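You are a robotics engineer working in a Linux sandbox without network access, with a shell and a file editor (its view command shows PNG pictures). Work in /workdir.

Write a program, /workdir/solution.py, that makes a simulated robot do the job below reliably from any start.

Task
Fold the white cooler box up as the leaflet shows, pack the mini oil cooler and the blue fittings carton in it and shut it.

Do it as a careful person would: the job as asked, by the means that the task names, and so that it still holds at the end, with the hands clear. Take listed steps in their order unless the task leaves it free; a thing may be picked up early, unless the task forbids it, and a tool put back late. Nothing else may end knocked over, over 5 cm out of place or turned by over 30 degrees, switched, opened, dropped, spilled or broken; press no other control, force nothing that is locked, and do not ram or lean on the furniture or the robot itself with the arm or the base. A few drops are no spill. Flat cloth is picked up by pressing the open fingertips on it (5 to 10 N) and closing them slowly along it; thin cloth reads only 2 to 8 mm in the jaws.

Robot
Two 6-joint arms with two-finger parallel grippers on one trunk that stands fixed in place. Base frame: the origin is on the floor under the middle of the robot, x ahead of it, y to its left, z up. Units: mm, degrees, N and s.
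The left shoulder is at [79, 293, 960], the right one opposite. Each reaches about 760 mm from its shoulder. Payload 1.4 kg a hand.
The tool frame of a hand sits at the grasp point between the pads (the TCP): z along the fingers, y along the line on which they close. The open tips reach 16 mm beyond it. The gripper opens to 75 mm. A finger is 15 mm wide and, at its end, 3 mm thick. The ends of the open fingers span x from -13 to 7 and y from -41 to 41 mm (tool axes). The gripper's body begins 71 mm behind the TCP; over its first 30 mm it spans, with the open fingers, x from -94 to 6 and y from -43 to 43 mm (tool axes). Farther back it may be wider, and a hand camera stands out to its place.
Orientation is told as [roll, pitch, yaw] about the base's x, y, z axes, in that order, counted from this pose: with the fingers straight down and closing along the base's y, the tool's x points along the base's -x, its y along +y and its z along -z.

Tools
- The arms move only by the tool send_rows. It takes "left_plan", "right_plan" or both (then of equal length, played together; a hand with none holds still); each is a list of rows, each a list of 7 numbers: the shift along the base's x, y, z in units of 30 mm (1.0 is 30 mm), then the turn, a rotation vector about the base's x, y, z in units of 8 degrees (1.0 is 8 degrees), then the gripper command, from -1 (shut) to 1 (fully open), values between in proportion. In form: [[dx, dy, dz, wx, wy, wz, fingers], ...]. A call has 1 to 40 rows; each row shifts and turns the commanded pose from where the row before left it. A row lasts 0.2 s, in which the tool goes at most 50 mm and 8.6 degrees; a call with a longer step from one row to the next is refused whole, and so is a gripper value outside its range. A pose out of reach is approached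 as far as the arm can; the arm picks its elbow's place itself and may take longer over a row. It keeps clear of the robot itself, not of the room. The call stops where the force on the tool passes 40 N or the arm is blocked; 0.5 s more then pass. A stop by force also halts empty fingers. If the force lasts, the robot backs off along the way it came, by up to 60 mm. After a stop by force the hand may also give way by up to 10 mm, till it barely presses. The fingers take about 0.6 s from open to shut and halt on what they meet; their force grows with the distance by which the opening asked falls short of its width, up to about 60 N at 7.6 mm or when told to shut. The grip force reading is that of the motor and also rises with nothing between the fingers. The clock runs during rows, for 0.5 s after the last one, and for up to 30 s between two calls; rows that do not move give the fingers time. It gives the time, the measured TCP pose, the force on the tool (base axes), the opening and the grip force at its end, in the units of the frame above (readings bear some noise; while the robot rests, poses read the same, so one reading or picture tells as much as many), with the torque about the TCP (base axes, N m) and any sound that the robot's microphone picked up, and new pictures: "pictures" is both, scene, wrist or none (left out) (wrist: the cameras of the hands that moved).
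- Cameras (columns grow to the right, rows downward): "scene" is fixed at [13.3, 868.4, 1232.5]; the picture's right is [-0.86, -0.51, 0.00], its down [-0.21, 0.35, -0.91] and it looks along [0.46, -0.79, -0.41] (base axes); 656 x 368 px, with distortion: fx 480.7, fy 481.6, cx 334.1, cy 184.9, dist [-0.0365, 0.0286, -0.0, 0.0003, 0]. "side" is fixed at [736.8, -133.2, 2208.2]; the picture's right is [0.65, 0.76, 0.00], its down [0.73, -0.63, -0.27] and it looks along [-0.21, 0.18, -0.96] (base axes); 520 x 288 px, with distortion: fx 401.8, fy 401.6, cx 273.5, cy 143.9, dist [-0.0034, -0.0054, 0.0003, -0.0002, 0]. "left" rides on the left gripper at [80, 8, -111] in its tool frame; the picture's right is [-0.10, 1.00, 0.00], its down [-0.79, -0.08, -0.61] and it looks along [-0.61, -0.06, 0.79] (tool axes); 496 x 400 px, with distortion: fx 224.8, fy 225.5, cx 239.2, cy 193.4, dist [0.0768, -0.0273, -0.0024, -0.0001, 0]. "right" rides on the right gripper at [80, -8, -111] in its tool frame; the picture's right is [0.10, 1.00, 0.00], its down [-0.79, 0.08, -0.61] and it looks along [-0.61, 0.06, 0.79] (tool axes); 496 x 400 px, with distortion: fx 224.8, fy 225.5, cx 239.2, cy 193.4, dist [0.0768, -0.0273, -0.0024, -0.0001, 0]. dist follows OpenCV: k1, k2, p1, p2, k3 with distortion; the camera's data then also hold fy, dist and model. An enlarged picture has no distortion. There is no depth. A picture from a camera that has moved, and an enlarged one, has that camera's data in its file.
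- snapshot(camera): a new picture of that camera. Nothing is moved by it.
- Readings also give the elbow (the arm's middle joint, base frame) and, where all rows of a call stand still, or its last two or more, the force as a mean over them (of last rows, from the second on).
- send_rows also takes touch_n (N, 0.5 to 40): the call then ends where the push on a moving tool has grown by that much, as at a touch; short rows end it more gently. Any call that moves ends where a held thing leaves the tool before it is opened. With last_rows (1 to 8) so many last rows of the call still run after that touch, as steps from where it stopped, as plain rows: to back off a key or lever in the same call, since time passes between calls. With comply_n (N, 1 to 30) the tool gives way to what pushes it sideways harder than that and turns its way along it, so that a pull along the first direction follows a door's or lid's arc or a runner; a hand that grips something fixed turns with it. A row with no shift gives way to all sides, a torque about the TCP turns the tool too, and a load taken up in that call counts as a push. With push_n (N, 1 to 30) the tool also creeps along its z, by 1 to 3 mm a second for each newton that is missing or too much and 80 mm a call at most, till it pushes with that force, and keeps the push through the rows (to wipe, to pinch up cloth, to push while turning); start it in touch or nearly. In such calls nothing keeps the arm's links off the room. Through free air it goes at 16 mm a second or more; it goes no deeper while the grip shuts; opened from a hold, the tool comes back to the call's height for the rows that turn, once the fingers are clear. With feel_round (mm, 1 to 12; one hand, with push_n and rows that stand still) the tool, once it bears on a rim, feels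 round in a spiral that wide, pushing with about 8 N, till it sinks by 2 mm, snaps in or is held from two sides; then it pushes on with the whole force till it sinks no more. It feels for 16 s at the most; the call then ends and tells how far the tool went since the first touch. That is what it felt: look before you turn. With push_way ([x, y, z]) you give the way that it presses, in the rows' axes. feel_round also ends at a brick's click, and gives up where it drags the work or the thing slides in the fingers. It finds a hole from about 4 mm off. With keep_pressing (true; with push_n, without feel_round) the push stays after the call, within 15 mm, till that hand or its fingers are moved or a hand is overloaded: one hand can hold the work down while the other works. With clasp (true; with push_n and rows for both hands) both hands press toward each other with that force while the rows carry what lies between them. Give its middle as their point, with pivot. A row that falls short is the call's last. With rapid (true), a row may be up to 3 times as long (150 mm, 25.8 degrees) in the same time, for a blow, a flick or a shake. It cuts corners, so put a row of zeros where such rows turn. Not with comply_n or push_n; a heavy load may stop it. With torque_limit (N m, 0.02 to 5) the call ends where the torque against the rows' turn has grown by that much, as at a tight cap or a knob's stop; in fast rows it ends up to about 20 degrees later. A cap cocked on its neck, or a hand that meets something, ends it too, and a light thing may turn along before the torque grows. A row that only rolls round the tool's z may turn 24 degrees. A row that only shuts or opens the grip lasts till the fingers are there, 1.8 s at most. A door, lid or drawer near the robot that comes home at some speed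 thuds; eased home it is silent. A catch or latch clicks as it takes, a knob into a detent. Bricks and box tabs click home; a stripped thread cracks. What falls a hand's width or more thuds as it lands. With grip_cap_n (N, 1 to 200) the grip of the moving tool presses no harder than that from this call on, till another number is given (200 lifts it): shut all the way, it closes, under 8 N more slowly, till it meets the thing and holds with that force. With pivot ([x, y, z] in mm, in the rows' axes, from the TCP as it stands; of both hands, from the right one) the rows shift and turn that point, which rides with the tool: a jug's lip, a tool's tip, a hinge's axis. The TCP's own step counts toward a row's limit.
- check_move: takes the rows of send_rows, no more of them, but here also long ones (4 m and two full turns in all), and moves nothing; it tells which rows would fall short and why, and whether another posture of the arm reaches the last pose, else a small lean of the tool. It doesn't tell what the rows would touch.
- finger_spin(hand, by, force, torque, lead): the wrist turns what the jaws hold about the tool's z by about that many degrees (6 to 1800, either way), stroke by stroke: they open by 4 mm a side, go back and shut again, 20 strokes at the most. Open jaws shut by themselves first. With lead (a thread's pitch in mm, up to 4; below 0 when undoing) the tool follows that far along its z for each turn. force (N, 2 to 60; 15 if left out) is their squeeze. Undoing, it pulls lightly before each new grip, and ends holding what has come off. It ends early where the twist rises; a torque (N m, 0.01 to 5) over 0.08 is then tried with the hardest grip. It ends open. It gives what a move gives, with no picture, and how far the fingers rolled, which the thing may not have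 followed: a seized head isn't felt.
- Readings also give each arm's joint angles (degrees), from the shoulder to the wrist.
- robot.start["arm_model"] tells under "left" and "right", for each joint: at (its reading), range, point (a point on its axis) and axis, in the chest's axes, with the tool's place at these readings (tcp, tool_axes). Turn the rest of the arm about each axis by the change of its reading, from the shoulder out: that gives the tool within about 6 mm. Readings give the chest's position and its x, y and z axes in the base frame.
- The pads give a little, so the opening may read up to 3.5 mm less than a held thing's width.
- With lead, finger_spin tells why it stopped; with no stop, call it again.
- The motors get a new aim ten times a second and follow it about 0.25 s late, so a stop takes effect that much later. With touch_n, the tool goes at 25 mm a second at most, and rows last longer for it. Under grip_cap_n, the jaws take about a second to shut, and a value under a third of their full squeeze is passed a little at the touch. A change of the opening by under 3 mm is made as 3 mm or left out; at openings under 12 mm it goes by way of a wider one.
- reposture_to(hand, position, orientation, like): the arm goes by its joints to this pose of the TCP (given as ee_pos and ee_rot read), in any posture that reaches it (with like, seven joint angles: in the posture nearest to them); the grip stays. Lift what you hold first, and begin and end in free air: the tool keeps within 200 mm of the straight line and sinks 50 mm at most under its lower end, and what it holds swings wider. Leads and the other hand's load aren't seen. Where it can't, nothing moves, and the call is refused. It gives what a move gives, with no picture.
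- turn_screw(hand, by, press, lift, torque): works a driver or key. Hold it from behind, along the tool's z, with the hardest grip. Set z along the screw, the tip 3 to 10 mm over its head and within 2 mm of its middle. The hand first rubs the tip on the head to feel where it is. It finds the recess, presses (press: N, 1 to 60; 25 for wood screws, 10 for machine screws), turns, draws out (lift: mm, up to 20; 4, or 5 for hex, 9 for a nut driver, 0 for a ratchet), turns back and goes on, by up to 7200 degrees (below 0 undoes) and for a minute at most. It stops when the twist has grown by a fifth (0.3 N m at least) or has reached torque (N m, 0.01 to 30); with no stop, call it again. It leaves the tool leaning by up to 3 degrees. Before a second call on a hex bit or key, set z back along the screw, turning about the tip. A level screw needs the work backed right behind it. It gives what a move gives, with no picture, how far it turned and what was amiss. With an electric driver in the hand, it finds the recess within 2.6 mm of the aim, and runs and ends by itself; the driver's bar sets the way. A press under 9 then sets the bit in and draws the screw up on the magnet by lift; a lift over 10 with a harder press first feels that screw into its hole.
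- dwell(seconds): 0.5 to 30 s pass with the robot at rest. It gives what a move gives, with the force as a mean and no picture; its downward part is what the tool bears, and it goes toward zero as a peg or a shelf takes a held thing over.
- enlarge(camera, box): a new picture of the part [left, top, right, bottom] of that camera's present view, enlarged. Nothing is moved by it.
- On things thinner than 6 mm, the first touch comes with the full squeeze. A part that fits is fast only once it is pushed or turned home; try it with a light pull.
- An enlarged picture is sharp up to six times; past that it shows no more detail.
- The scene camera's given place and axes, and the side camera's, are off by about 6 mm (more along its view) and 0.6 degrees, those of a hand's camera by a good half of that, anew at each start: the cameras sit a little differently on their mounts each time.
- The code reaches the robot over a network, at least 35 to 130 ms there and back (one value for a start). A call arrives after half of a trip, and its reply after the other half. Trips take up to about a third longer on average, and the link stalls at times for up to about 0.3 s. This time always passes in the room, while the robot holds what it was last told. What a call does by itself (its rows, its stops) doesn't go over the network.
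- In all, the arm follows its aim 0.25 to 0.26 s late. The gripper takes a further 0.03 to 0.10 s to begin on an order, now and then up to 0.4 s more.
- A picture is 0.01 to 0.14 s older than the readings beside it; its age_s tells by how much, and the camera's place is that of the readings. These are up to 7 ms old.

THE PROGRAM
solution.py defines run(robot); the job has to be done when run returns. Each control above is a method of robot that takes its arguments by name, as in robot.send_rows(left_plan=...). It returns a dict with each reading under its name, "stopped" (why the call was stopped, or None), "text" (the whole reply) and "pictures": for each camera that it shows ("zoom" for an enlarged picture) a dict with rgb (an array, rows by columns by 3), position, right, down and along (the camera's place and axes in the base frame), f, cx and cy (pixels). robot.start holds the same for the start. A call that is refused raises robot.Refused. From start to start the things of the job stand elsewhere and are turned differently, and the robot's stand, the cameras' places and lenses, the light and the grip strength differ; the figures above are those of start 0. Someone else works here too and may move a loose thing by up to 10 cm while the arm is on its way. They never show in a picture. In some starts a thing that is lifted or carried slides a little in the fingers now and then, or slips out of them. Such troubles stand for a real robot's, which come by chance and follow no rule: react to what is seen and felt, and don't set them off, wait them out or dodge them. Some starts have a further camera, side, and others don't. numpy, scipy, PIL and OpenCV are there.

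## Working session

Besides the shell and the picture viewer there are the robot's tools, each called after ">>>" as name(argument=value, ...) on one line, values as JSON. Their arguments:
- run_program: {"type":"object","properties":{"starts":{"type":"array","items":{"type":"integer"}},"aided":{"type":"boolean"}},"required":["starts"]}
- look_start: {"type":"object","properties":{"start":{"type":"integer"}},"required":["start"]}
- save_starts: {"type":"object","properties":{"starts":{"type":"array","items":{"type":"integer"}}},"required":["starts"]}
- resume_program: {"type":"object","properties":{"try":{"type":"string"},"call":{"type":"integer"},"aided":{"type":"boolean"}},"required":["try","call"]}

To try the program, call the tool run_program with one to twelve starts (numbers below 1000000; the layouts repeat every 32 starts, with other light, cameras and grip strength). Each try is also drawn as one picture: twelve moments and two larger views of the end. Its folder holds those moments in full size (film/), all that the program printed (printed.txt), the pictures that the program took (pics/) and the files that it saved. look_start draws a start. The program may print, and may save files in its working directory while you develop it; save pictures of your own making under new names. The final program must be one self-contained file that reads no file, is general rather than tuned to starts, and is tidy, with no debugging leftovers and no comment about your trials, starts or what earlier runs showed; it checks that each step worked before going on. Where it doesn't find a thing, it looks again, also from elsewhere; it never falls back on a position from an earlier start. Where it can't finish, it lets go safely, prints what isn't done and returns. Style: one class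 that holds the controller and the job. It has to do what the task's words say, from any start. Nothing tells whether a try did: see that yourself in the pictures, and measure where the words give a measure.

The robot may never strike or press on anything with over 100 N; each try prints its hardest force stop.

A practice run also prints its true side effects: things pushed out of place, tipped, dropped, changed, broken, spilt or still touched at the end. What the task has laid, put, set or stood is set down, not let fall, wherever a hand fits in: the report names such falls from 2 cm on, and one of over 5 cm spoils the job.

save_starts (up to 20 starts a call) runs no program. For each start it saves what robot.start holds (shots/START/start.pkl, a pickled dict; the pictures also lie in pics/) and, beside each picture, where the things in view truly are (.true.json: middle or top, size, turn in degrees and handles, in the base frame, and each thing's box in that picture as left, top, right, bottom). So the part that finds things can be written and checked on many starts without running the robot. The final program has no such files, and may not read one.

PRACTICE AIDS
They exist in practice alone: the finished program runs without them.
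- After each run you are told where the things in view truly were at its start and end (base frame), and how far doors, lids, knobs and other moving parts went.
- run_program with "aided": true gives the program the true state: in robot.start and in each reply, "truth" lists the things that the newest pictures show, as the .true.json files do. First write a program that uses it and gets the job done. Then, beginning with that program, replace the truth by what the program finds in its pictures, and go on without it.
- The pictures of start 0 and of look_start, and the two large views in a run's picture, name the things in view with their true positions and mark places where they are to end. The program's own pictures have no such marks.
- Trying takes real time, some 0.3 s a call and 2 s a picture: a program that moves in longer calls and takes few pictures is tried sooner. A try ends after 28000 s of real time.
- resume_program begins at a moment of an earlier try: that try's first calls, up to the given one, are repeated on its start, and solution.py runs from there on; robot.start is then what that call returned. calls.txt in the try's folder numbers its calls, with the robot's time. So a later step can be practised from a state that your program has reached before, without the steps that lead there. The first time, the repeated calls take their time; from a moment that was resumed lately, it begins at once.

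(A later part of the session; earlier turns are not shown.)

>>> run_program(starts=[10,1,2,5], aided=true)

```text
start 10: the program ran to its end; ended at 213 s after 164 calls; force stops 0; side effects: none; picture: runs/066_start10/film.png
truly, at the start (base frame, mm): white cooler box middle [433.0, -16.0, 741.0], turned -72.0 degrees; mini oil cooler middle [583.0, -263.0, 753.0], turned 40.0 degrees; white cooler box inside top [435.0, -15.0, 743.0], turned -72.0 degrees; blue fittings carton middle [413.0, -254.0, 753.0], turned 122.0 degrees; folded blue t-shirt middle [482.0, 516.0, 769.0], turned -89.0 degrees; folded blue t-shirt middle [490.0, 507.0, 749.0], turned -91.0 degrees; white cooler box right front ear middle [377.0, -154.0, 741.0], turned to -0.0 degrees (shut 90.0, open 0.0); white cooler box inner wall middle [295.0, -61.0, 741.0], turned to 0.0 degrees (shut 90.0, open 0.0); white cooler box wall top middle [319.0, -53.0, 741.0], turned to -0.0 degrees (shut 90.0, open 0.0); white cooler box right side middle [469.0, -124.0, 741.0], turned to 0.0 degrees (shut 90.0, open 0.0); white cooler box front wall middle [344.0, -45.0, 741.0], turned to -0.0 degrees (shut 90.0, open 0.0); white cooler box left side middle [397.0, 93.0, 741.0], turned to 0.0 degrees (shut 90.0, open 0.0); white cooler box left back ear middle [486.0, 122.0, 741.0], turned to 0.0 degrees (shut 90.0, open 0.0); white cooler box left front ear middle [306.0, 62.0, 741.0], turned to -0.0 degrees (shut 90.0, open 0.0); white cooler box right back ear middle [558.0, -94.0, 741.0], turned to 0.0 degrees (shut 90.0, open 0.0); white cooler box left lid wing middle [577.0, 142.0, 741.0], turned to 0.0 degrees (shut 90.0, open 0.0)
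truly, at the end (base frame, mm): white cooler box middle [425.0, 39.0, 742.0], turned -46.0 degrees; mini oil cooler middle [583.0, -263.0, 753.0], turned 40.0 degrees; white cooler box inside top [427.0, 40.0, 743.0], turned -46.0 degrees; blue fittings carton middle [413.0, -254.0, 753.0], turned 122.0 degrees; white cooler box right side middle [491.0, -30.0, 764.0], turned to 80.0 degrees (shut 90.0, open 0.0); white cooler box right front ear middle [421.0, -98.0, 764.0], turned to -1.0 degrees (shut 90.0, open 0.0); white cooler box right back ear middle [559.0, 34.0, 764.0], turned to -1.0 degrees (shut 90.0, open 0.0); white cooler box front wall middle [357.0, -26.0, 742.0], turned to 0.4 degrees (shut 90.0, open 0.0); white cooler box back wall middle [494.0, 104.0, 742.0], turned to -0.0 degrees (shut 90.0, open 0.0); white cooler box wall top middle [338.0, -44.0, 742.0], turned to -0.0 degrees (shut 90.0, open 0.0); white cooler box inner wall middle [320.0, -62.0, 742.0], turned to -0.0 degrees (shut 90.0, open 0.0); white cooler box right lid wing middle [632.0, 92.0, 742.0], turned to 0.2 degrees (shut 90.0, open 0.0); white cooler box left back ear middle [415.0, 185.0, 746.0], turned to 0.6 degrees (shut 90.0, open 0.0); white cooler box left lid wing middle [488.0, 242.0, 742.0], turned to 0.3 degrees (shut 90.0, open 0.0); white cooler box left side middle [347.0, 121.0, 746.0], turned to 12.0 degrees (shut 90.0, open 0.0); white cooler box lid middle [558.0, 165.0, 742.0], turned to 0.0 degrees (shut 90.0, open 0.0)
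truly, parts that move: white cooler box right front ear turns from 90 (shut) to 0 (open) degrees: -0 at the start, -11.5 to 0.1 on the way, -1 at the end; white cooler box inner wall turns from 90 (shut) to 0 (open) degrees: 0 at the start, 0 to 0 on the way, -0 at the end; white cooler box wall top turns from 90 (shut) to 0 (open) degrees: -0 at the start, -0 to -0 on the way, -0 at the end; white cooler box right side turns from 90 (shut) to 0 (open) degrees: 0 at the start, -0.1 to 141.7 on the way, 80 at the end; white cooler box front wall turns from 90 (shut) to 0 (open) degrees: -0 at the start, -0 to 0.5 on the way, 0.4 at the end; white cooler box left side turns from 90 (shut) to 0 (open) degrees: 0 at the start, -0.1 to 34 on the way, 12 at the end; white cooler box left back ear turns from 90 (shut) to 0 (open) degrees: 0 at the start, 0 to 0.6 on the way, 0.6 at the end; white cooler box left front ear turns from 90 (shut) to 0 (open) degrees: -0 at the start, -0 to 0.5 on the way, 0.4 at the end
 UNFINISHED Unfinished('fold the flap LS') t213 real 345

start 1: the program ran to its end; ended at 336 s after 253 calls; force stops 0; side effects: none; picture: runs/066_start1/film.png
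truly, at the start (base frame, mm): white cooler box middle [459.0, 56.0, 741.0], turned 17.0 degrees; mini oil cooler middle [700.0, -159.0, 753.0], turned -178.0 degrees; white cooler box inside top [459.0, 58.0, 743.0], turned 17.0 degrees; blue fittings carton middle [406.0, -182.0, 753.0], turned -140.0 degrees; white cooler box left back ear middle [323.0, 113.0, 741.0], turned to 0.0 degrees (shut 90.0, open 0.0); white cooler box left lid wing middle [307.0, 205.0, 741.0], turned to 0.0 degrees (shut 90.0, open 0.0); white cooler box left side middle [350.0, 24.0, 741.0], turned to 0.0 degrees (shut 90.0, open 0.0); white cooler box back wall middle [432.0, 147.0, 741.0], turned to -0.0 degrees (shut 90.0, open 0.0); white cooler box left front ear middle [378.0, -69.0, 741.0], turned to -0.0 degrees (shut 90.0, open 0.0); white cooler box lid middle [407.0, 232.0, 741.0], turned to 0.0 degrees (shut 90.0, open 0.0); white cooler box lid flap middle [383.0, 313.0, 741.0], turned to 0.0 degrees (shut 90.0, open 0.0); white cooler box inner wall middle [501.0, -83.0, 741.0], turned to 0.0 degrees (shut 90.0, open 0.0); white cooler box wall top middle [494.0, -59.0, 741.0], turned to -0.0 degrees (shut 90.0, open 0.0); white cooler box front wall middle [486.0, -34.0, 741.0], turned to -0.0 degrees (shut 90.0, open 0.0); white cooler box right back ear middle [542.0, 178.0, 741.0], turned to 0.0 degrees (shut 90.0, open 0.0); white cooler box right lid wing middle [506.0, 264.0, 741.0], turned to 0.0 degrees (shut 90.0, open 0.0)
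truly, at the end (base frame, mm): white cooler box middle [388.0, -21.0, 742.0], turned -45.0 degrees; mini oil cooler middle [700.0, -159.0, 753.0], turned -178.0 degrees; white cooler box inside top [389.0, -20.0, 743.0], turned -45.0 degrees; blue fittings carton middle [475.0, -228.0, 753.0], turned -180.0 degrees; white cooler box right side middle [455.0, -88.0, 764.0], turned to 82.1 degrees (shut 90.0, open 0.0); white cooler box right back ear middle [521.0, -22.0, 764.0], turned to -1.0 degrees (shut 90.0, open 0.0); white cooler box right front ear middle [387.0, -157.0, 764.0], turned to -1.0 degrees (shut 90.0, open 0.0); white cooler box back wall middle [455.0, 45.0, 742.0], turned to -0.0 degrees (shut 90.0, open 0.0); white cooler box front wall middle [321.0, -88.0, 742.0], turned to 0.2 degrees (shut 90.0, open 0.0); white cooler box right lid wing middle [593.0, 37.0, 742.0], turned to 0.4 degrees (shut 90.0, open 0.0); white cooler box wall top middle [303.0, -106.0, 742.0], turned to -0.1 degrees (shut 90.0, open 0.0); white cooler box inner wall middle [285.0, -124.0, 742.0], turned to 0.1 degrees (shut 90.0, open 0.0); white cooler box lid middle [518.0, 108.0, 742.0], turned to 0.0 degrees (shut 90.0, open 0.0); white cooler box left side middle [308.0, 59.0, 746.0], turned to 12.1 degrees (shut 90.0, open 0.0); white cooler box left back ear middle [374.0, 125.0, 746.0], turned to 0.6 degrees (shut 90.0, open 0.0); white cooler box left lid wing middle [446.0, 184.0, 742.0], turned to 0.2 degrees (shut 90.0, open 0.0)
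truly, parts that move: white cooler box left back ear turns from 90 (shut) to 0 (open) degrees: 0 at the start, 0 to 0.6 on the way, 0.6 at the end; white cooler box left lid wing turns from 90 (shut) to 0 (open) degrees: 0 at the start, -0.4 to 0.2 on the way, 0.2 at the end; white cooler box left side turns from 90 (shut) to 0 (open) degrees: 0 at the start, -0.2 to 12.1 on the way, 12.1 at the end; white cooler box back wall turns from 90 (shut) to 0 (open) degrees: -0 at the start, -1 to 1.2 on the way, -0 at the end; white cooler box left front ear turns from 90 (shut) to 0 (open) degrees: -0 at the start, -0 to 0.3 on the way, 0.3 at the end; white cooler box lid turns from 90 (shut) to 0 (open) degrees: 0 at the start, -0.2 to 0.1 on the way, 0 at the end; white cooler box lid flap turns from 90 (shut) to 0 (open) degrees: 0 at the start, 0 to 0.6 on the way, 0.6 at the end; white cooler box inner wall turns from 90 (shut) to 0 (open) degrees: 0 at the start, 0 to 0.2 on the way, 0.1 at the end
 >400,-25,-46 UNFINISHED Unfinished('fold the flap LS') t336 real 546

start 2: the program ran to its end; ended at 721 s after 482 calls; force stops 1, the hardest at 40 N; side effects: none; picture: runs/066_start2/film.png
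truly, at the start (base frame, mm): white cooler box middle [399.0, 226.0, 741.0], turned -40.0 degrees; mini oil cooler middle [420.0, -91.0, 753.0], turned 22.0 degrees; white cooler box inside top [400.0, 227.0, 743.0], turned -40.0 degrees; blue fittings carton middle [328.0, 9.0, 753.0], turned 11.0 degrees; white cooler box left side middle [312.0, 300.0, 741.0], turned to 0.0 degrees (shut 90.0, open 0.0); white cooler box left front ear middle [249.0, 226.0, 741.0], turned to -0.0 degrees (shut 90.0, open 0.0); white cooler box left back ear middle [372.0, 371.0, 741.0], turned to 0.0 degrees (shut 90.0, open 0.0); white cooler box front wall middle [337.0, 154.0, 741.0], turned to -0.0 degrees (shut 90.0, open 0.0); white cooler box wall top middle [321.0, 134.0, 741.0], turned to -0.0 degrees (shut 90.0, open 0.0); white cooler box inner wall middle [304.0, 115.0, 741.0], turned to 0.0 degrees (shut 90.0, open 0.0); white cooler box back wall middle [460.0, 297.0, 741.0], turned to -0.0 degrees (shut 90.0, open 0.0); white cooler box left lid wing middle [440.0, 435.0, 741.0], turned to 0.0 degrees (shut 90.0, open 0.0); white cooler box right side middle [485.0, 152.0, 741.0], turned to 0.0 degrees (shut 90.0, open 0.0); white cooler box right front ear middle [423.0, 78.0, 741.0], turned to -0.0 degrees (shut 90.0, open 0.0); white cooler box lid middle [517.0, 365.0, 741.0], turned to 0.0 degrees (shut 90.0, open 0.0); white cooler box right back ear middle [546.0, 223.0, 741.0], turned to 0.0 degrees (shut 90.0, open 0.0)
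truly, at the end (base frame, mm): white cooler box middle [398.0, 163.0, 741.0], turned -9.0 degrees; mini oil cooler middle [477.0, -149.0, 753.0], turned 0.0 degrees; white cooler box inside top [398.0, 165.0, 743.0], turned -9.0 degrees; blue fittings carton middle [301.0, -144.0, 753.0], turned -1.0 degrees; white cooler box left back ear middle [341.0, 242.0, 766.0], turned to 87.3 degrees (shut 90.0, open 0.0); white cooler box back wall middle [412.0, 256.0, 742.0], turned to 0.1 degrees (shut 90.0, open 0.0); white cooler box right back ear middle [476.0, 222.0, 766.0], turned to 86.1 degrees (shut 90.0, open 0.0); white cooler box lid middle [426.0, 344.0, 742.0], turned to -0.1 degrees (shut 90.0, open 0.0); white cooler box left lid wing middle [324.0, 363.0, 742.0], turned to 0.1 degrees (shut 90.0, open 0.0); white cooler box left side middle [305.0, 178.0, 764.0], turned to 84.5 degrees (shut 90.0, open 0.0); white cooler box inner wall middle [387.0, 94.0, 793.0], turned to 63.8 degrees (shut 90.0, open 0.0); white cooler box lid flap middle [439.0, 428.0, 742.0], turned to 0.3 degrees (shut 90.0, open 0.0); white cooler box right side middle [490.0, 149.0, 764.0], turned to 84.4 degrees (shut 90.0, open 0.0); white cooler box right lid wing middle [529.0, 331.0, 742.0], turned to 0.2 degrees (shut 90.0, open 0.0); white cooler box left front ear middle [322.0, 105.0, 767.0], turned to 88.1 degrees (shut 90.0, open 0.0); white cooler box wall top middle [383.0, 72.0, 785.0], turned to 39.7 degrees (shut 90.0, open 0.0)
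truly, parts that move: white cooler box left side turns from 90 (shut) to 0 (open) degrees: 0 at the start, 0 to 141.3 on the way, 84.5 at the end; white cooler box left front ear turns from 90 (shut) to 0 (open) degrees: -0 at the start, -10.6 to 158.5 on the way, 88.1 at the end; white cooler box left back ear turns from 90 (shut) to 0 (open) degrees: 0 at the start, -10.9 to 151.4 on the way, 87.3 at the end; white cooler box front wall turns from 90 (shut) to 0 (open) degrees: -0 at the start, -0.2 to 106.9 on the way, 61.9 at the end; white cooler box wall top turns from 90 (shut) to 0 (open) degrees: -0 at the start, -0.2 to 71.4 on the way, 39.7 at the end; white cooler box inner wall turns from 90 (shut) to 0 (open) degrees: 0 at the start, -0.1 to 113.6 on the way, 63.8 at the end; white cooler box back wall turns from 90 (shut) to 0 (open) degrees: -0 at the start, -2 to 6.5 on the way, 0.1 at the end; white cooler box left lid wing turns from 90 (shut) to 0 (open) degrees: 0 at the start, -0.1 to 0.2 on the way, 0.1 at the end
 UNFINISHED Unfinished('lock the front wall') t720 real 1161

start 5: the program ran to its end; ended at 262 s after 188 calls; force stops 0; side effects: none; picture: runs/066_start5/film.png
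truly, at the start (base frame, mm): white cooler box middle [435.0, 35.0, 741.0], turned 21.0 degrees; mini oil cooler middle [445.0, -208.0, 753.0], turned 168.0 degrees; white cooler box inside top [435.0, 37.0, 743.0], turned 21.0 degrees; blue fittings carton middle [324.0, -217.0, 753.0], turned -93.0 degrees; white cooler box left back ear middle [296.0, 83.0, 741.0], turned to 0.0 degrees (shut 90.0, open 0.0); white cooler box back wall middle [402.0, 124.0, 741.0], turned to -0.0 degrees (shut 90.0, open 0.0); white cooler box left lid wing middle [273.0, 173.0, 741.0], turned to 0.0 degrees (shut 90.0, open 0.0); white cooler box left side middle [329.0, -5.0, 741.0], turned to 0.0 degrees (shut 90.0, open 0.0); white cooler box lid middle [371.0, 207.0, 741.0], turned to 0.0 degrees (shut 90.0, open 0.0); white cooler box lid flap middle [341.0, 286.0, 741.0], turned to 0.0 degrees (shut 90.0, open 0.0); white cooler box left front ear middle [363.0, -95.0, 741.0], turned to -0.0 degrees (shut 90.0, open 0.0); white cooler box right back ear middle [509.0, 163.0, 741.0], turned to 0.0 degrees (shut 90.0, open 0.0); white cooler box right lid wing middle [467.0, 246.0, 741.0], turned to 0.0 degrees (shut 90.0, open 0.0); white cooler box front wall middle [469.0, -53.0, 741.0], turned to -0.0 degrees (shut 90.0, open 0.0); white cooler box right side middle [542.0, 76.0, 741.0], turned to 0.0 degrees (shut 90.0, open 0.0); white cooler box wall top middle [478.0, -77.0, 741.0], turned to -0.0 degrees (shut 90.0, open 0.0)
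truly, at the end (base frame, mm): white cooler box middle [366.0, 25.0, 741.0], turned -90.0 degrees; mini oil cooler middle [505.0, -261.0, 753.0], turned 179.0 degrees; white cooler box inside top [367.0, 25.0, 743.0], turned -90.0 degrees; blue fittings carton middle [332.0, -259.0, 753.0], turned 179.0 degrees; white cooler box right side middle [366.0, -87.0, 752.0], turned to 26.5 degrees (shut 90.0, open 0.0); white cooler box right front ear middle [269.0, -87.0, 752.0], turned to 0.1 degrees (shut 90.0, open 0.0); white cooler box right back ear middle [460.0, -86.0, 751.0], turned to -0.3 degrees (shut 90.0, open 0.0); white cooler box front wall middle [271.0, 25.0, 742.0], turned to 0.2 degrees (shut 90.0, open 0.0); white cooler box wall top middle [245.0, 24.0, 742.0], turned to -0.1 degrees (shut 90.0, open 0.0); white cooler box inner wall middle [220.0, 24.0, 742.0], turned to 0.2 degrees (shut 90.0, open 0.0); white cooler box back wall middle [460.0, 25.0, 741.0], turned to -0.0 degrees (shut 90.0, open 0.0); white cooler box right lid wing middle [552.0, -78.0, 742.0], turned to 0.1 degrees (shut 90.0, open 0.0); white cooler box left side middle [365.0, 139.0, 742.0], turned to 0.0 degrees (shut 90.0, open 0.0); white cooler box left front ear middle [268.0, 139.0, 742.0], turned to 0.6 degrees (shut 90.0, open 0.0); white cooler box lid middle [549.0, 26.0, 741.0], turned to 0.0 degrees (shut 90.0, open 0.0); white cooler box left back ear middle [459.0, 139.0, 742.0], turned to 0.1 degrees (shut 90.0, open 0.0)
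truly, parts that move: white cooler box left back ear turns from 90 (shut) to 0 (open) degrees: 0 at the start, 0 to 1.4 on the way, 0.1 at the end; white cooler box back wall turns from 90 (shut) to 0 (open) degrees: -0 at the start, -0 to 0.1 on the way, -0 at the end; white cooler box left lid wing turns from 90 (shut) to 0 (open) degrees: 0 at the start, -0.1 to 0.8 on the way, 0.2 at the end; white cooler box left side turns from 90 (shut) to 0 (open) degrees: 0 at the start, -0.1 to 0.7 on the way, 0 at the end; white cooler box lid turns from 90 (shut) to 0 (open) degrees: 0 at the start, -0.1 to 0 on the way, 0 at the end; white cooler box lid flap turns from 90 (shut) to 0 (open) degrees: 0 at the start, 0 to 0.5 on the way, 0.4 at the end; white cooler box left front ear turns from 90 (shut) to 0 (open) degrees: -0 at the start, -0 to 0.6 on the way, 0.6 at the end; white cooler box right back ear turns from 90 (shut) to 0 (open) degrees: 0 at the start, -0.3 to 0.3 on the way, -0.3 at the end
 UNFINISHED Unfinished('fold the flap RS') t261 real 442
```

```bash
cd /workdir; for n in 10 1 5; do echo == $n; cut -c1-250 runs/066_start$n/steps.txt; done
```

```text
== 10
 ffl1 ffr1 l99 r99 l97 r99 l99 r99 l99 r97 mini@583,-263,753,40,0 e1,2,0 blue@413,-254,753,122,0 e1,0,1 edges 250,-350 B433,-16,-72 e2,-1,-0 [16 t14]
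 >395,70,-77 l93 r98 slid to 395,70,-77 l93 r97 B403,60,-77 e6,1,0 [25 t32]
 l99 r94 slid to 395,70,-77 l98 r99 B396,67,-78 e5,2,0 [36 t45]
 nipRS:L(48,0,1,50) l98 l92 STOP47(stopped in row 15 (left hand): the held thing left) TROUBLE(stopped in row 15 (left hand): the held ) l99 B397,70,-78 e7,-1,-0 RS18+1 [50 t63]
 turnRS:R(0,-37,1,15) r98 r99 r99 B390,62,-78 e9,-1,0 RS82-0 [65 t90]
 turnRS:L(0,-12,1,15) l96 l97 l99 B393,58,-78 e6,-0,-0 [81 t116]
 nipLS:L(0,0,-1,34) l99 l88 l99 B399,49,-77 e6,-0,0 LS12-0 [95 t132]
 >362,20,-90 carry:R(RS,20,0,-1) r94 r78 r99 B356,23,-90 e8,-1,-0 [109 t150]
 >395,0,-95 carry:R(RS,20,0,-1) r99 r55 r97 B386,3,-95 e7,-0,-0 [124 t166]
 >400,-25,-46 carry:R(RS,20,15,-1) r86 r80 r98 B393,-26,-46 e8,-0,-0 [138 t182]
 >420,10,-48 carry:R(RS,20,15,-1) r94 r78 r99 B413,9,-48 e8,-1,-0 [153 t199]
 >430,40,-46 carry:R(RS,0,15,-1) r99 r93 r99 B425,39,-46 e9,0,0 [164 t213]
 UNFINISHED Unfinished('fold the flap LS')
== 1
 ffl1 ffr1 l99 r98 l99 r86 l99 r98 l99 r98 mini@700,-159,753,-178,0 e-3,0,1 blue@406,-182,753,-140,0 e0,-1,0 edges 300,-320 B459,56,17 e8,-14,-2 [16 t15]
 >430,40,-46 shiftblu:R(0,-1,0,24) r99 blue@406,-182,753,-140,0 e0,1,1 r98 r98 blue@398,-231,753,-179,0 e1,-0,1 B459,56,17 e8,-13,-2 [36 t46]
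 l99 r89 slid to 447,34,-15 l99 r99 B449,47,-14 e10,-14,-1 [48 t62]
 l97 r93 STOP56(stopped in row 4 (left hand): the arm was blocked ) TROUBLE(stopped in row 4 (left hand): the arm wa) l99 r97 B432,47,-44 e13,-13,-2 [61 t82]
 l0! r85 slid to 430,40,-46 l95 r92 B431,47,-44 e12,-13,-1 [73 t97]
 l93 r99 slid to 430,40,-46 l99 r96 B430,47,-44 e10,-12,-1 [85 t112]
 nipRS:R(48,0,1,50) r99 r33 r99 B430,46,-44 e14,-11,-1 RS18-1 [99 t132]
 >420,10,-48 l97 r97 slid to 420,10,-48 l93 r99 B416,24,-47 e11,-10,-1 [111 t149]
 >395,70,-77 l94 r95 slid to 395,70,-77 l99 r97 B392,64,-71 e13,-8,-1 [123 t167]
 l78 r96 slid to 395,70,-77 l98 r86 B385,76,-76 e12,-9,-1 RS8+8 RESCUE [135 t182]
 nipRS:L(48,0,1,50) l91 l10 l99 B382,90,-78 e15,-14,-1 RS25+1 [149 t200]
 turnRS:R(0,-37,1,15) r94 r99 r99 B394,90,-81 e15,-12,-1 RS82+1 [163 t226]
 nipLS:L(0,0,-1,34) l99 l73 l99 B398,86,-79 e15,-9,-1 LS12-1 [177 t244]
 >412,125,-68 carry:R(RS,20,15,-1) r90 r91 r99 B395,135,-67 e18,-12,-1 [192 t263]
 >385,235,-90 carry:R(RS,20,15,-1) r95 r87 r92 B367,243,-89 e22,-10,-1 [206 t280]
 >362,20,-90 carry:R(RS,20,15,-1) r93 r81 r86 B345,32,-88 e14,-10,-2 [218 t295]
 >400,-25,-46 shiftblu:R(0,-1,0,24) r63 blue@398,-231,753,-179,0 e0,-0,2 r15 r91 blue@475,-228,753,-180,0 e1,-1,0 B345,32,-88 e13,-8,-2 [238 t320]
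 carry:R(RS,20,15,-1) r79 r91 r99 B388,-21,-45 e14,-10,-1 [253 t336]
 >400,-25,-46 UNFINISHED Unfinished('fold the flap LS')
== 5
 ffl1 ffr1 l99 r99 l99 r99 l98 r99 l99 r98 mini@445,-208,753,168,0 e0,-0,-0 blue@324,-217,753,-93,0 e0,1,0 edges 245,-300 B435,35,21 e-7,1,0 [16 t16]
 >400,-25,-46 shiftmin:R(0,-1,0,24) r99 mini@445,-208,753,168,0 e2,1,1 r99 r99 mini@505,-261,753,179,0 e1,1,1 B435,35,21 e-7,0,0 [35 t45]
 shiftblu:R(0,1,180,24) r99 blue@324,-217,753,-93,0 e3,1,0 r98 r97 blue@332,-259,753,179,0 e1,1,1 B435,35,21 e-6,0,0 [55 t73]
 l91 r99 slid to 413,-4,-13 l94 r99 B429,-0,-7 e-4,-2,0 [65 t88]
 l99 r94 slid to 400,-25,-46 l99 r95 B420,-24,-44 e-4,-3,0 [77 t106]
 l97 r80 slid to 400,-25,-46 l96 r99 B417,-24,-45 e-3,-2,0 [88 t119]
 nipRS:R(0,0,1,50) r96 r94 r99 B415,-21,-45 e1,-3,-0 RS17-1 [102 t138]
 >362,20,-90+via l85 r87 slid to 340,-4,-68 l98 r95 B358,-21,-60 e-1,-1,0 [114 t156]
 l71 r93 slid to 340,-4,-68 l99 r91 B346,-4,-67 e0,-0,0 [126 t172]
 l85 r99 STOP133(stopped in row 10 (right hand): the arm was blocke) TROUBLE(stopped in row 10 (right hand): the arm ) l99 r89 B362,14,-84 e-0,-0,0 [138 t191]
 l44 r90 slid to 362,20,-90 l99 r99 B368,25,-92 e-1,-1,0 RS8+6 [150 t206]
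 >395,0,-95 l88 r92 slid to 395,0,-95 l87 r96 B400,1,-94 e-0,-2,0 [162 t224]
 >395,0,-95 >362,20,-90 l51 r44 slid to 362,20,-90 l96 r97 B365,18,-90 e-1,-1,0 [174 t242]
 nipRS:L(48,0,1,50) l98 l0! l99 B366,25,-90 e-2,-4,0 RS26+0 [188 t261]
 UNFINISHED Unfinished('fold the flap RS')
```

```bash
cd /workdir; for n in 2; do echo == $n; cut -c1-250 runs/066_start$n/steps.txt; done
```

```text
== 2
 ffl1 ffr0 l99 r91 ffr1 l99 r0! l94 r95 l87 r92 mini@420,-91,753,22,0 e-3,2,0 blue@328,9,753,11,0 e-2,-0,-0 edges 225,-200 B399,226,-41 e-9,6,1 [18 t15]
 >385,235,-90 shiftblu:R(0,-1,0,24) r98 blue@328,9,753,11,0 e-2,1,-0 r99 r81 blue@302,-49,753,59,0 e-1,-0,2 B399,226,-41 e-9,8,1 [38 t46]
 l97 r99 slid to 383,232,-65 l99 r66 B399,223,-63 e-6,8,1 [47 t59]
 l97 r99 slid to 385,235,-90 l97 r87 B395,224,-88 e-7,9,1 [59 t75]
 nipRS:L(0,0,1,50) l90 l96 l96 B396,225,-88 e-5,7,1 RS20-0 [72 t93]
 turnRS:L(0,-30,1,15) l97 l98 l99 B405,222,-88 e-6,6,1 RS84-0 [88 t122]
 nipLS:L(0,0,-1,50) l99 l92 l99 B405,222,-88 e-4,7,1 LS21+0 [102 t140]
 turnLS:L(0,0,-1,15) l95 l94 l99 B404,223,-87 e-5,6,1 LS83-1 [116 t166]
 turnLS:L(0,12,-1,15) l89 l93 l96 B403,224,-87 e-4,7,1 [131 t190]
 >370,95,0 shiftmin:R(0,-1,0,24) r68 mini!12 mini@459,-60,753,21,0 e-12,-5,0 TROUBLE(things have moved) r68 B403,224,-87 e-4,6,1 [134 t195]
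 shiftmin:R(12,-1,0,24) r80 mini!12 mini@477,-46,753,21,0 e-1,-0,-1 TROUBLE(things have moved) r77 B403,224,-87 e-4,6,1 [137 t200]
 shiftmin:R(12,-1,0,24) r72 mini@477,-46,753,21,0 e-0,1,-2 r76 r99 mini@477,-149,753,0,0 e-0,-1,1 B403,224,-87 e-5,6,1 [153 t220]
 shiftblu:R(0,-1,0,24) r0! blue@302,-49,753,59,0 e-3,-1,-0 r0! r72 blue@301,-144,753,-1,0 e-1,-0,-0 B403,224,-87 e-5,6,1 [172 t244]
 carry:L(RS,20,0,-1) l98 l94 l7! l99 r95 B367,93,-2 e-4,5,1 [190 t267]
 earRF:R(-24,1,0,120) l57 r67 r62 l99 r89 B366,93,-2 e-1,6,1 RF68-0 [210 t302]
 earRF:L(-12,1,0,152) TROUBLE(left hand out of reach, approached as fa) l94 r99 B366,93,-2 e-1,5,1 [215 t311]
 earRF:L(-12,1,28,152) TROUBLE(right hand out of reach, approached as f) l97 r93 B366,93,-2 e-1,5,1 [218 t316]
 earRF:L(-24,1,28,152) r48 l97 l70 l95 r91 B366,93,-2 e-0,6,1 RS74+1 RF88+0 [241 t356]
 earLF:R(-12,-1,28,152) l97 r80 r82 l99 r94 B366,93,-2 e-3,4,1 LF86+1 [261 t393]
 earLB:L(12,-1,28,152) r51 l96 l87 l95 r93 B366,93,-2 e-2,5,1 LB88+0 [282 t428]
 earRB:L(-12,1,0,152) r86 l70 l54 l97 r97 B366,93,-2 e-1,5,1 RB86-0 [302 t465]
 nipIW:L(18,0,1,34) l76 l79 l95 B376,101,-6 e-2,3,1 IW6+1 RS79-2 [316 t483]
 nipIW:L(18,7,1,34) l88 l75 l92 B381,105,-8 e-4,4,1 IW11+0 [330 t500]
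 roll:R(0,-25,1) l85 r95 r78 STOP345(stopped in row 5 (right hand): the force on the to) TROUBLE(stopped in row 5 (right hand): the force) l84 r92 B381,105,-8 e-2,4,1 [350 t525]
 roll:R(-20,-25,1) l90 r90 r74 l0! r71 l35 r35! l32 r0! l22 r8! l45 r73 B389,143,-9 e-1,1,0 LS68-1 LF91-0 FW62+29? WT27+53? IW14+86? RS68-66 RF91-1? RESCUE [394 t582]
 roll:R(-20,-25,-1) l71 r85 r45! l0! r0! l89 r89 l94 r0! l99 r82 l62 r52 B398,163,-8 e-0,3,1 LS79-1 FW62+28? WT28+52? IW14+86? RS79+0 RESCUE [438 t651]
 roll:R(-20,-25,-1) l87 r82 r48! l0! r0! l88 r92 l90 r0! l99 r96 l69 r29! B398,163,-9 e-0,4,1 LS84-1 LF88+2? FW62+28? WT40+40? IW64+36? RS84+0 RF88+2? RESCUE [482 t720]
 UNFINISHED Unfinished('lock the front wall')
```

```bash
cd /workdir; awk '$1>=191 && $1<=242 || /^##/ && 0' runs/066_start2/trace.txt | cut -c1-210
```

```text
191 t275 l want -0,185,70 at -3,185,68 F-1,0,-0 w0.0 r want 100,-103,70 at 104,-103,71 F-1,-0,0 w30.0 |  B367,93,-2 t0
194 t277 l want -0,185,16 at -1,186,13 F-1,0,-1 w0.0 |  B367,93,-2 t0
195 t278 l want -0,185,16 at -1,186,13 F-0,0,0 w0.0 |  B367,93,-2 t0
196 t279 l want -0,185,16 at -2,185,12 F-1,0,1 w0.0 |  B367,93,-2 t0
197 t281 l want -0,185,2 at -5,185,2 F1,0,-6 w0.0 |  B367,93,-2 t0
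198 t282 l want -0,185,2 at -5,185,2 F-0,0,-8 w0.0 r want 101,-103,56 at 101,-105,57 F3,1,-0 w30.0 |  B367,93,-2 t0
199 t282 r want 101,-103,56 at 101,-103,57 F0,1,0 w30.0 |  B367,93,-2 t0
201 t284 l want -0,185,2 at -5,185,2 F0,-1,-8 w0.0 r want 101,-103,56 at 103,-101,57 F-1,1,1 w30.0 |  B367,93,-2 t0
202 t284 r want 101,-103,56 at 101,-102,54 F-1,-1,-0 w30.0 |  B367,93,-2 t0
203 t285 r want 101,-103,56 at 101,-103,53 F1,0,0 w30.0 |  B367,93,-2 t0
204 t286 l want -0,185,2 at -5,185,2 F0,-1,-8 w0.0 r want 96,-103,28 at 92,-105,27 F1,-0,-0 w30.0 |  B367,93,-2 t0
205 t292 l want -0,185,2 at -5,185,2 F0,-0,-9 w0.0 r want 62,-51,29 at 59,-50,26 F1,3,1 w2.2 | BW-1 RS87 RF119 LID2 B366,93,-2 t0
207 t300 l want -0,185,2 at -5,185,2 F0,-1,-9 w0.0 r want 69,-82,63 at 65,-86,60 F1,-0,1 w20.0 | BW-0 RS80 RF68 LID0 B366,93,-2 t0
208 t302 l want -0,185,74 at -0,185,78 F0,-1,1 w0.0 r want 69,-82,74 at 66,-86,71 F1,-2,0 w20.0 |  B366,93,-2 t0
211 t308 l want 2,221,158 at 2,223,156 F1,1,0 w30.0 |  B366,93,-2 t0
212 t310 r want -50,185,70 at -54,187,72 F1,4,-0 w0.0 |  B366,93,-2 t0
213 t311 l want 69,-81,74 at 11,213,155 F1,-0,1 w30.0 |  B366,93,-2 t0
216 t316 r want 10,-421,159 at -48,187,75 F1,-1,1 w0.0 |  B366,93,-2 t0
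219 t325 r want 10,-421,159 at 13,-424,153 F-1,-0,1 w0.0 |  B366,93,-2 t0
220 t327 l want 69,-81,74 at 67,-86,76 F2,-2,-0 w30.0 |  B366,93,-2 t0
221 t330 r want 0,-94,72 at 2,-100,65 F0,0,-1 w0.0 |  B366,93,-2 t0
224 t332 r want 0,-94,15 at 5,-98,11 F2,0,-2 w0.0 |  B366,93,-2 t0
225 t332 r want 0,-94,15 at 2,-94,12 F1,-0,1 w0.0 |  B366,93,-2 t0
226 t333 r want 0,-94,15 at -1,-95,10 F-1,-1,0 w0.0 |  B366,93,-2 t0
227 t335 r want 0,-94,1 at -4,-99,-3 F2,3,-14 w0.0 |  B366,93,-2 t0
228 t336 l want 69,-82,61 at 66,-82,61 F2,-2,-1 w30.0 r want 0,-94,1 at -4,-99,-3 F1,2,-14 w0.0 |  B366,93,-2 t0
229 t337 l want 69,-82,61 at 65,-82,59 F0,-1,0 w30.0 |  B366,93,-2 t0
230 t338 l want 69,-82,61 at 67,-82,59 F0,-0,0 w30.0 |  B366,93,-2 t0
232 t339 l want 69,-82,61 at 68,-83,59 F-0,-1,0 w30.0 r want -0,-94,1 at -4,-99,-3 F3,2,-14 w0.0 |  B366,93,-2 t0
233 t340 l want 69,-82,61 at 69,-82,59 F1,0,0 w30.0 |  B366,93,-2 t0
234 t341 l want 69,-82,61 at 69,-81,59 F0,-1,-0 w30.0 |  B366,93,-2 t0
235 t342 l want 64,-82,33 at 68,-81,38 F-1,1,-0 w30.0 r want -0,-94,1 at -4,-99,-3 F1,2,-12 w0.0 |  B366,93,-2 t0
236 t346 l want 76,-37,28 at 79,-40,33 F2,-1,-0 w2.5 r want -0,-94,1 at -4,-99,-2 F1,3,-15 w0.0 | FW2 WT2 RS84 RF152 B366,93,-2 t5
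238 t354 l want 67,-71,64 at 72,-67,65 F-1,0,1 w19.8 r want -0,-94,1 at -4,-99,-3 F3,1,-12 w0.0 | FW-0 RS74 RF88 B366,93,-2 t0
239 t356 l want 67,-71,74 at 73,-68,77 F0,1,-0 w19.8 r want -0,-94,72 at -3,-95,72 F0,-2,2 w0.0 |  B366,93,-2 t0
242 t366 l want 0,185,76 at -2,185,74 F-2,0,0 w0.0 r want -98,-99,77 at -94,-104,69 F1,1,-0 w30.0 |  B366,93,-2 t0
```

```bash
cd /workdir; awk '$1>=303 && $1<=385' runs/066_start2/trace.txt | cut -c1-210
```

```text
303 t469 l want -18,-116,80 at -19,-117,78 F-0,-0,-1 w58.0 r want 13,-418,158 at 16,-424,153 F3,-0,-0 w0.0 |  B366,93,-2 t0
305 t470 l want -18,-116,13 at -20,-116,12 F-1,0,-1 w58.0 |  B366,93,-2 t0
306 t471 l want -18,-116,13 at -20,-115,10 F-1,-1,0 w58.0 |  B366,93,-2 t0
307 t472 l want -18,-116,13 at -20,-114,9 F-0,-1,-1 w58.0 |  B366,93,-2 t0
309 t473 l want -18,-116,13 at -20,-114,9 F-0,-0,-0 w58.0 |  B366,93,-2 t0
310 t474 l want -18,-116,13 at -20,-114,10 F-1,-0,0 w58.0 |  B366,93,-2 t0
311 t475 l want -18,-116,13 at -19,-113,10 F1,-1,-0 w58.0 |  B366,93,-2 t0
312 t477 l want -18,-116,1 at -14,-116,-1 F-0,-0,-19 w58.0 |  B366,93,-2 t0
313 t480 l want -18,-116,2 at -16,-108,-3 F-0,5,-17 w44.0 | WT12 IW24 RS75 RF98 B370,95,-4 t0
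314 t482 l want -18,-116,36 at -14,-118,44 F1,-1,1 w66.0 | WT-0 IW6 RS79 RF88 B376,101,-6 t0
315 t483 l want -18,-116,79 at -14,-117,87 F-2,1,-0 w66.0 |  B376,101,-6 t0
317 t485 l want -18,-116,77 at -19,-118,75 F2,-2,-0 w58.0 r want 35,-423,158 at 39,-428,153 F1,-1,-0 w0.0 |  B376,101,-6 t0
319 t487 l want -18,-115,14 at -19,-118,10 F-0,1,-1 w58.0 |  B376,101,-6 t0
320 t488 l want -18,-115,14 at -21,-113,7 F-2,1,1 w58.0 |  B376,101,-6 t0
321 t489 l want -18,-115,14 at -22,-113,6 F-0,1,-0 w58.0 |  B376,101,-6 t0
323 t490 l want -18,-116,14 at -22,-113,6 F0,0,1 w58.0 |  B376,101,-6 t0
324 t491 l want -18,-116,14 at -19,-114,9 F-3,2,1 w58.0 |  B376,101,-6 t0
325 t492 l want -18,-116,14 at -20,-114,10 F1,-0,1 w58.0 |  B376,101,-6 t0
326 t494 l want -18,-116,2 at -11,-119,-1 F1,-0,-19 w58.0 |  B376,101,-6 t0
327 t497 l want -18,-116,1 at -13,-109,-3 F-0,6,-15 w42.2 | WT11 IW32 RS80 RF97 B381,102,-8 t0
328 t499 l want -18,-116,36 at -13,-118,54 F4,-3,0 w66.2 | WT0 IW11 RF88 B381,105,-8 t0
329 t500 l want -18,-116,75 at -16,-117,89 F-1,0,1 w66.2 |  B381,105,-8 t0
331 t507 l want -0,30,71 at -1,29,69 F-1,-1,1 w0.0 r want 0,-176,75 at 5,-181,68 F0,1,-2 w0.0 |  B381,105,-8 t0
334 t509 l want 0,30,16 at -2,29,13 F0,-0,-1 w0.0 |  B381,105,-8 t0
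335 t510 l want 0,30,16 at -5,30,12 F-0,0,0 w0.0 |  B381,105,-8 t0
336 t511 l want 0,30,16 at -3,29,13 F1,1,1 w0.0 |  B381,105,-8 t0
337 t513 l want 0,30,2 at 0,33,-1 F2,1,-20 w0.0 |  B381,105,-8 t0
338 t514 l want 0,30,2 at 0,33,-1 F0,1,-19 w0.0 r want -0,-176,6 at 2,-180,3 F2,2,-4 w0.0 |  B381,105,-8 t0
339 t515 r want -0,-176,6 at 2,-174,5 F0,0,-2 w0.0 |  B381,105,-8 t0
340 t516 r want -0,-176,6 at 0,-176,4 F-1,-0,-1 w0.0 |  B381,105,-8 t0
342 t517 l want -0,30,2 at 0,33,-1 F1,1,-21 w0.0 r want 0,-176,6 at -1,-176,3 F0,1,-1 w0.0 |  B381,105,-8 t0
343 t518 r want 0,-176,6 at -1,-176,3 F-1,-0,0 w0.0 |  B381,105,-8 t0
344 t518 r want 0,-176,6 at -0,-176,3 F-0,-0,0 w0.0 |  B381,105,-8 t0
345 t520 l want -0,30,2 at 1,27,7 F-0,0,0 w0.0 r want -0,-124,55 at -0,-175,3 F-0,1,1 w0.0 |  B381,105,-8 t0
346 t522 l want 0,44,33 at -0,48,26 F-0,1,1 w0.0 |  B381,105,-8 t0
347 t524 r want -6,-192,29 at -7,-193,28 F-0,-0,0 w12.0 |  B381,105,-8 t0
348 t525 l want 0,44,75 at -1,49,67 F1,-0,0 w0.0 r want -6,-192,75 at -6,-192,77 F1,-0,1 w12.0 |  B381,105,-8 t0
351 t529 l want 0,30,70 at -1,37,61 F-2,-1,1 w0.0 r want -20,-176,75 at -20,-176,75 F-0,1,-2 w0.0 |  B381,105,-8 t0
354 t531 l want 0,30,15 at -5,36,5 F1,0,-1 w0.0 |  B381,105,-8 t0
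355 t532 l want 0,30,15 at -6,33,8 F1,-0,-1 w0.0 |  B381,105,-8 t0
356 t533 l want 0,30,15 at 2,31,13 F1,0,0 w0.0 |  B381,105,-8 t0
357 t535 l want 0,30,1 at -2,34,-1 F2,1,-20 w0.0 |  B381,105,-8 t0
358 t536 l want 0,30,1 at -2,33,-1 F1,0,-22 w0.0 r want -20,-176,6 at -22,-177,4 F-1,-1,-1 w0.0 |  B381,105,-8 t0
359 t537 r want -20,-176,6 at -22,-177,4 F0,0,-1 w0.0 |  B381,105,-8 t0
360 t538 r want -20,-176,6 at -22,-177,4 F1,1,-0 w0.0 |  B381,105,-8 t0
362 t539 l want -0,30,1 at -2,33,-1 F2,0,-22 w0.0 r want -20,-176,6 at -21,-177,4 F1,-0,0 w0.0 |  B381,105,-8 t0
363 t540 r want -20,-176,6 at -19,-174,6 F0,1,1 w0.0 |  B381,105,-8 t0
364 t540 r want -20,-176,6 at -18,-176,6 F0,1,-0 w0.0 |  B381,105,-8 t0
365 t543 l want -0,30,1 at -3,32,-1 F2,-0,-20 w0.0 r want -20,-124,55 at -18,-129,55 F0,4,-0 w0.0 | FW24 WT13 IW30 B381,105,-8 t0
366 t544 l want -0,30,1 at -3,32,-1 F1,0,-20 w0.0 r want -20,-91,71 at -19,-92,75 F1,4,0 w0.0 | FW64 WT7 IW21 B381,105,-8 t0
367 t544 r want -20,-91,71 at -18,-89,75 F-1,2,-0 w0.0 | FW65 B381,105,-8 t0
368 t546 l want -0,30,1 at -2,32,-1 F2,-0,-19 w0.0 r want -20,-55,71 at -22,-63,65 F1,4,-2 w0.0 | LF98 FW92 IW18 RF97 B381,105,-8 t0
369 t546 r want -20,-55,71 at -22,-62,65 F0,5,-1 w0.0 | LF107 FW93 RF104 B381,105,-8 t0
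370 t547 l want -0,30,1 at -2,32,-1 F2,1,-19 w0.0 r want -20,-47,63 at -21,-51,61 F1,6,-6 w38.2 | LS74 LF130 FW98 WT14 IW28 RS78 RF145 B381,105,-8 t0
371 t548 r want -20,-47,63 at -22,-50,61 F1,4,-5 w38.2 | LS72 LF133 FW100 RS76 RF146 B381,105,-8 t0
372 t549 l want -0,30,1 at -2,32,-1 F1,-2,-22 w0.0 r want -20,-43,53 at -21,-44,53 F2,4,-7 w38.2 | LS71 LF144 FW103 WT32 IW29 RS72 RF149 B381,105,-8 t0
373 t552 l want -0,30,1 at -2,32,-1 F0,-1,-21 w0.0 r want -20,-47,24 at -22,-40,48 F4,10,-21 w28.2 | LF149 FW105 WT44 IW25 RS70 B381,105,-8 t0
374 t553 l want -0,30,1 at -2,32,-1 F1,-2,-22 w0.0 r want -20,-65,22 at -19,-38,49 F4,4,-12 w0.0 | LS69 WT46 IW22 B381,105,-8 t0
375 t554 l want -0,30,1 at -2,32,-1 F-0,-1,-20 w0.0 r want -20,-66,21 at -20,-38,48 F4,5,-17 w0.0 |  B381,105,-8 t0
376 t556 l want -0,30,1 at -2,32,-1 F0,-1,-21 w0.0 r want -20,-67,21 at -20,-37,47 F4,6,-17 w0.0 |  B381,105,-8 t0
377 t557 l want -0,30,1 at -2,32,-1 F0,-1,-21 w0.0 r want -20,-68,20 at -18,-37,47 F3,5,-16 w0.0 |  B381,105,-8 t0
378 t558 l want -0,30,1 at -2,32,-1 F1,-2,-21 w0.0 r want -20,-66,21 at -18,-38,49 F3,2,-12 w0.0 |  B381,105,-8 t0
379 t560 l want -0,30,1 at -2,33,-1 F1,-1,-20 w0.0 r want -20,-66,21 at -16,-44,45 F2,-0,-8 w30.2 | LS67 LF158 FW107 WT54 IW24 RS67 RF158 B381,105,-8 t0
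380 t562 l want -0,30,68 at 4,29,76 F1,-0,1 w0.0 r want -20,-66,69 at -16,-56,68 F1,0,-0 w30.2 | LS68 LF93 FW84 WT32 IW16 RF93 B384,121,-8 t0
383 t567 l want -75,40,239 at -76,47,231 F-1,-0,1 w74.5 r want -34,-298,239 at -35,-300,238 F-1,-0,-0 w75.0 | LF91 FW62 WT27 IW14 RF91 B389,143,-9 t0
```

```bash
cd /workdir; cat dev/map4.py | cut -c1-240; awk '$1>=56 && $1<=88' runs/066_start5/trace.txt | cut -c1-200;  grep -n "^21[36] " runs/066_start2/calls.txt | cut -c1-400; sed -n 212,217p runs/066_start2/calls.txt | cut -c1-300
```

```text
import sys,pickle,time; sys.path.insert(0,'/workdir/dev'); import build
from built import *
from multiprocessing import Pool
START=pickle.load(open('/workdir/shots/10/start.pkl','rb'))
def job(x,y,yaw,**folds):
    s=Job(SimpleNamespace(start=START)); st=s.state.copy(); st[BOX]=(x,y,yaw)
    for n,a in folds.items(): st[FOLD[n]]=a
    s.believe(st); s.edges=np.array([0,-999.]); s.goods={n:s.box@BERTH[n] if 'FW' in folds else lying(0,900,0) for n in SIZE}; return s
import os
def tr(s,*a,**k):
    if not os.environ.get('PINS'): a=a[:2]
    try: h,m,p=s.choose(*a,**k)
    except Trouble: return '-'
    c=[c for c,mm in a[0] if mm is m][0]+s.room(h,m(),[])[1]
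    return h[0].upper() if c<9 else h[0] if c<25 else '2'
UPS=dict(RS=85,LS=85); EARS=dict(UPS,RF=87,LF=87,RB=87,LB=87); ROLLED=dict(EARS,RS=90,LS=90,FW=90,WT=80,IW=100); WINGS=dict(ROLLED,RW=93,LW=93)
def sides(a):
    o=''
    for n in('RS','LS'): s=job(*a); o+=tr(s,*s.nips(n)); s=job(*a,**{n:20}); o+=tr(s,*s.turns(n))
    return o
def ears(a):
    o=''; f=dict(UPS)
    for n in('RF','LF','LB','RB'): s=job(*a,**f); o+=tr(s,*s.ears(n)); f[n]=87
    s=job(*a,**f); o+='.'+tr(s,*s.nips('IW')); s=job(*a,**f,IW=20); return o+tr(s,*s.rolls())
def roll(a):
    s=job(*a,**EARS,IW=20); o=tr(s,*s.rolls()); s=job(*a,**UPS); return o+tr(s,*s.ears('LF'))
def wings(a):
    o=''
    for n in('RW','LW','TK'): s=job(*a,**ROLLED); o+=tr(s,*s.nips(n)); s=job(*a,**ROLLED,**{n:20}); o+=tr(s,*s.turns(n))
    return o
def lid(a):
    s=job(*a,**WINGS); o=tr(s,*s.nips('TK')); s=job(*a,**WINGS,TK=20); o+=tr(s,*s.turns('TK')); s=job(*a,**WINGS,TK=52); o+='.'+tr(s,*s.lifts())
    s=job(*a,**WINGS,TK=52,BW=26,LID=4); p=tr(s,*s.pushes()); h='left' if p in'Ll' else 'right'
    return o+p+tr(s,*s.tucks(),hands=[OTHER[h]])+tr(s,*s.stops(),hands=[h])
if __name__=='__main__':
    f=eval(sys.argv[1]); X,Y,W=map(eval,sys.argv[2:5])
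    with Pool(2) as p:
        for w in W:
            R=p.map(f,[(x,y,w) for x in X for y in Y]); print('yaw',w,'Y',Y)
            for i,x in enumerate(X): print('  ',x,' '.join(R[i*len(Y):(i+1)*len(Y)]))
56 t76 l want 105,195,68 at 103,195,67 F-0,-1,-1 w0.0 r want 50,-145,68 at 50,-147,70 F4,1,0 w0.0 |  B435,35,21 t0
59 t79 l want -12,262,1 at -18,264,1 F-1,0,-13 w0.0 r want 129,-52,1 at 127,-57,-0 F2,1,-12 w0.0 |  B435,35,21 t0
60 t83 l want 105,195,1 at 105,200,-1 F5,-5,-12 w0.0 r want 50,-145,1 at 51,-151,0 F-6,-4,-14 w0.0 |  B429,0,-6 t0
61 t85 l want 105,195,1 at 105,199,-0 F4,-5,-13 w0.0 r want 50,-145,1 at 50,-150,-0 F-4,-2,-15 w0.0 |  B429,-0,-7 t0
62 t86 l want 105,199,-0 at 104,203,-1 F-3,0,-14 w0.0 r want 50,-150,-0 at 55,-147,2 F-1,1,-14 w0.0 |  B429,-0,-7 t0
63 t88 l want 105,199,68 at 106,203,66 F-2,0,0 w0.0 r want 50,-150,68 at 49,-149,69 F0,0,0 w0.0 |  B429,-0,-7 t0
66 t91 l want -45,267,68 at -45,265,68 F-3,-0,0 w0.0 r want 115,-95,68 at 114,-95,70 F4,2,-1 w0.0 |  B429,-0,-7 t0
69 t94 l want -204,211,1 at -209,207,1 F2,0,-14 w0.0 r want 150,34,1 at 151,29,0 F0,-0,-14 w0.0 |  B429,-0,-7 t0
70 t98 l want -45,267,1 at -37,274,-1 F6,2,-9 w0.0 r want 115,-95,1 at 118,-98,0 F-4,-6,-14 w0.0 |  B420,-24,-44 t0
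71 t100 l want -45,267,1 at -37,274,-1 F3,0,-12 w0.0 r want 115,-95,1 at 117,-98,0 F-3,-5,-14 w0.0 |  B420,-24,-44 t0
72 t101 l want -45,267,1 at -37,273,-1 F-0,-4,-12 w0.0 r want 115,-95,1 at 117,-97,0 F-5,-6,-15 w0.0 |  B420,-24,-44 t0
73 t103 l want -45,267,1 at -39,272,-2 F1,-0,-12 w0.0 r want 115,-95,1 at 116,-97,0 F-3,-5,-15 w0.0 |  B420,-24,-44 t0
74 t104 l want -39,272,-2 at -39,274,-3 F1,2,-13 w0.0 r want 116,-97,0 at 121,-93,2 F-1,-1,-14 w0.0 |  B420,-24,-44 t0
75 t106 l want -39,272,68 at -41,272,67 F3,2,1 w0.0 r want 116,-97,68 at 119,-97,68 F-0,-1,1 w0.0 |  B420,-24,-44 t0
78 t108 l want -105,195,68 at -106,194,65 F-1,-1,-0 w0.0 r want 115,0,68 at 116,-2,67 F1,3,-0 w0.0 |  B420,-24,-44 t0
81 t111 l want -99,202,1 at -105,199,-1 F1,1,-13 w0.0 r want 128,14,1 at 128,8,1 F-1,-1,-14 w0.0 |  B420,-24,-44 t0
82 t113 l want -105,195,1 at -109,195,-2 F-4,-4,-13 w0.0 r want 115,-0,1 at 124,3,-1 F-6,-5,-13 w0.0 |  B419,-24,-44 t0
83 t114 l want -105,195,1 at -109,194,-2 F-4,-4,-14 w0.0 r want 115,-0,1 at 122,2,-1 F-5,-5,-14 w0.0 |  B418,-24,-44 t0
84 t116 l want -105,195,1 at -108,194,-2 F-3,-3,-14 w0.0 r want 115,-0,1 at 120,0,-1 F-6,-4,-13 w0.0 |  B417,-24,-45 t0
85 t117 l want -108,194,-2 at -105,198,-1 F-1,-1,-15 w0.0 r want 120,0,-1 at 125,4,0 F1,0,-14 w0.0 |  B417,-24,-45 t0
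86 t119 l want -108,194,68 at -110,193,68 F-0,-1,2 w0.0 r want 120,0,68 at 120,-2,67 F-0,0,1 w0.0 |  B417,-24,-45 t0
213:213 311.1 s send_rows
216:216 316.0 s send_rows
212 310.2 s send_rows
213 311.1 s send_rows
214 311.2 s snapshot
215 311.4 s snapshot
216 316.0 s send_rows
217 316.1 s snapshot
```

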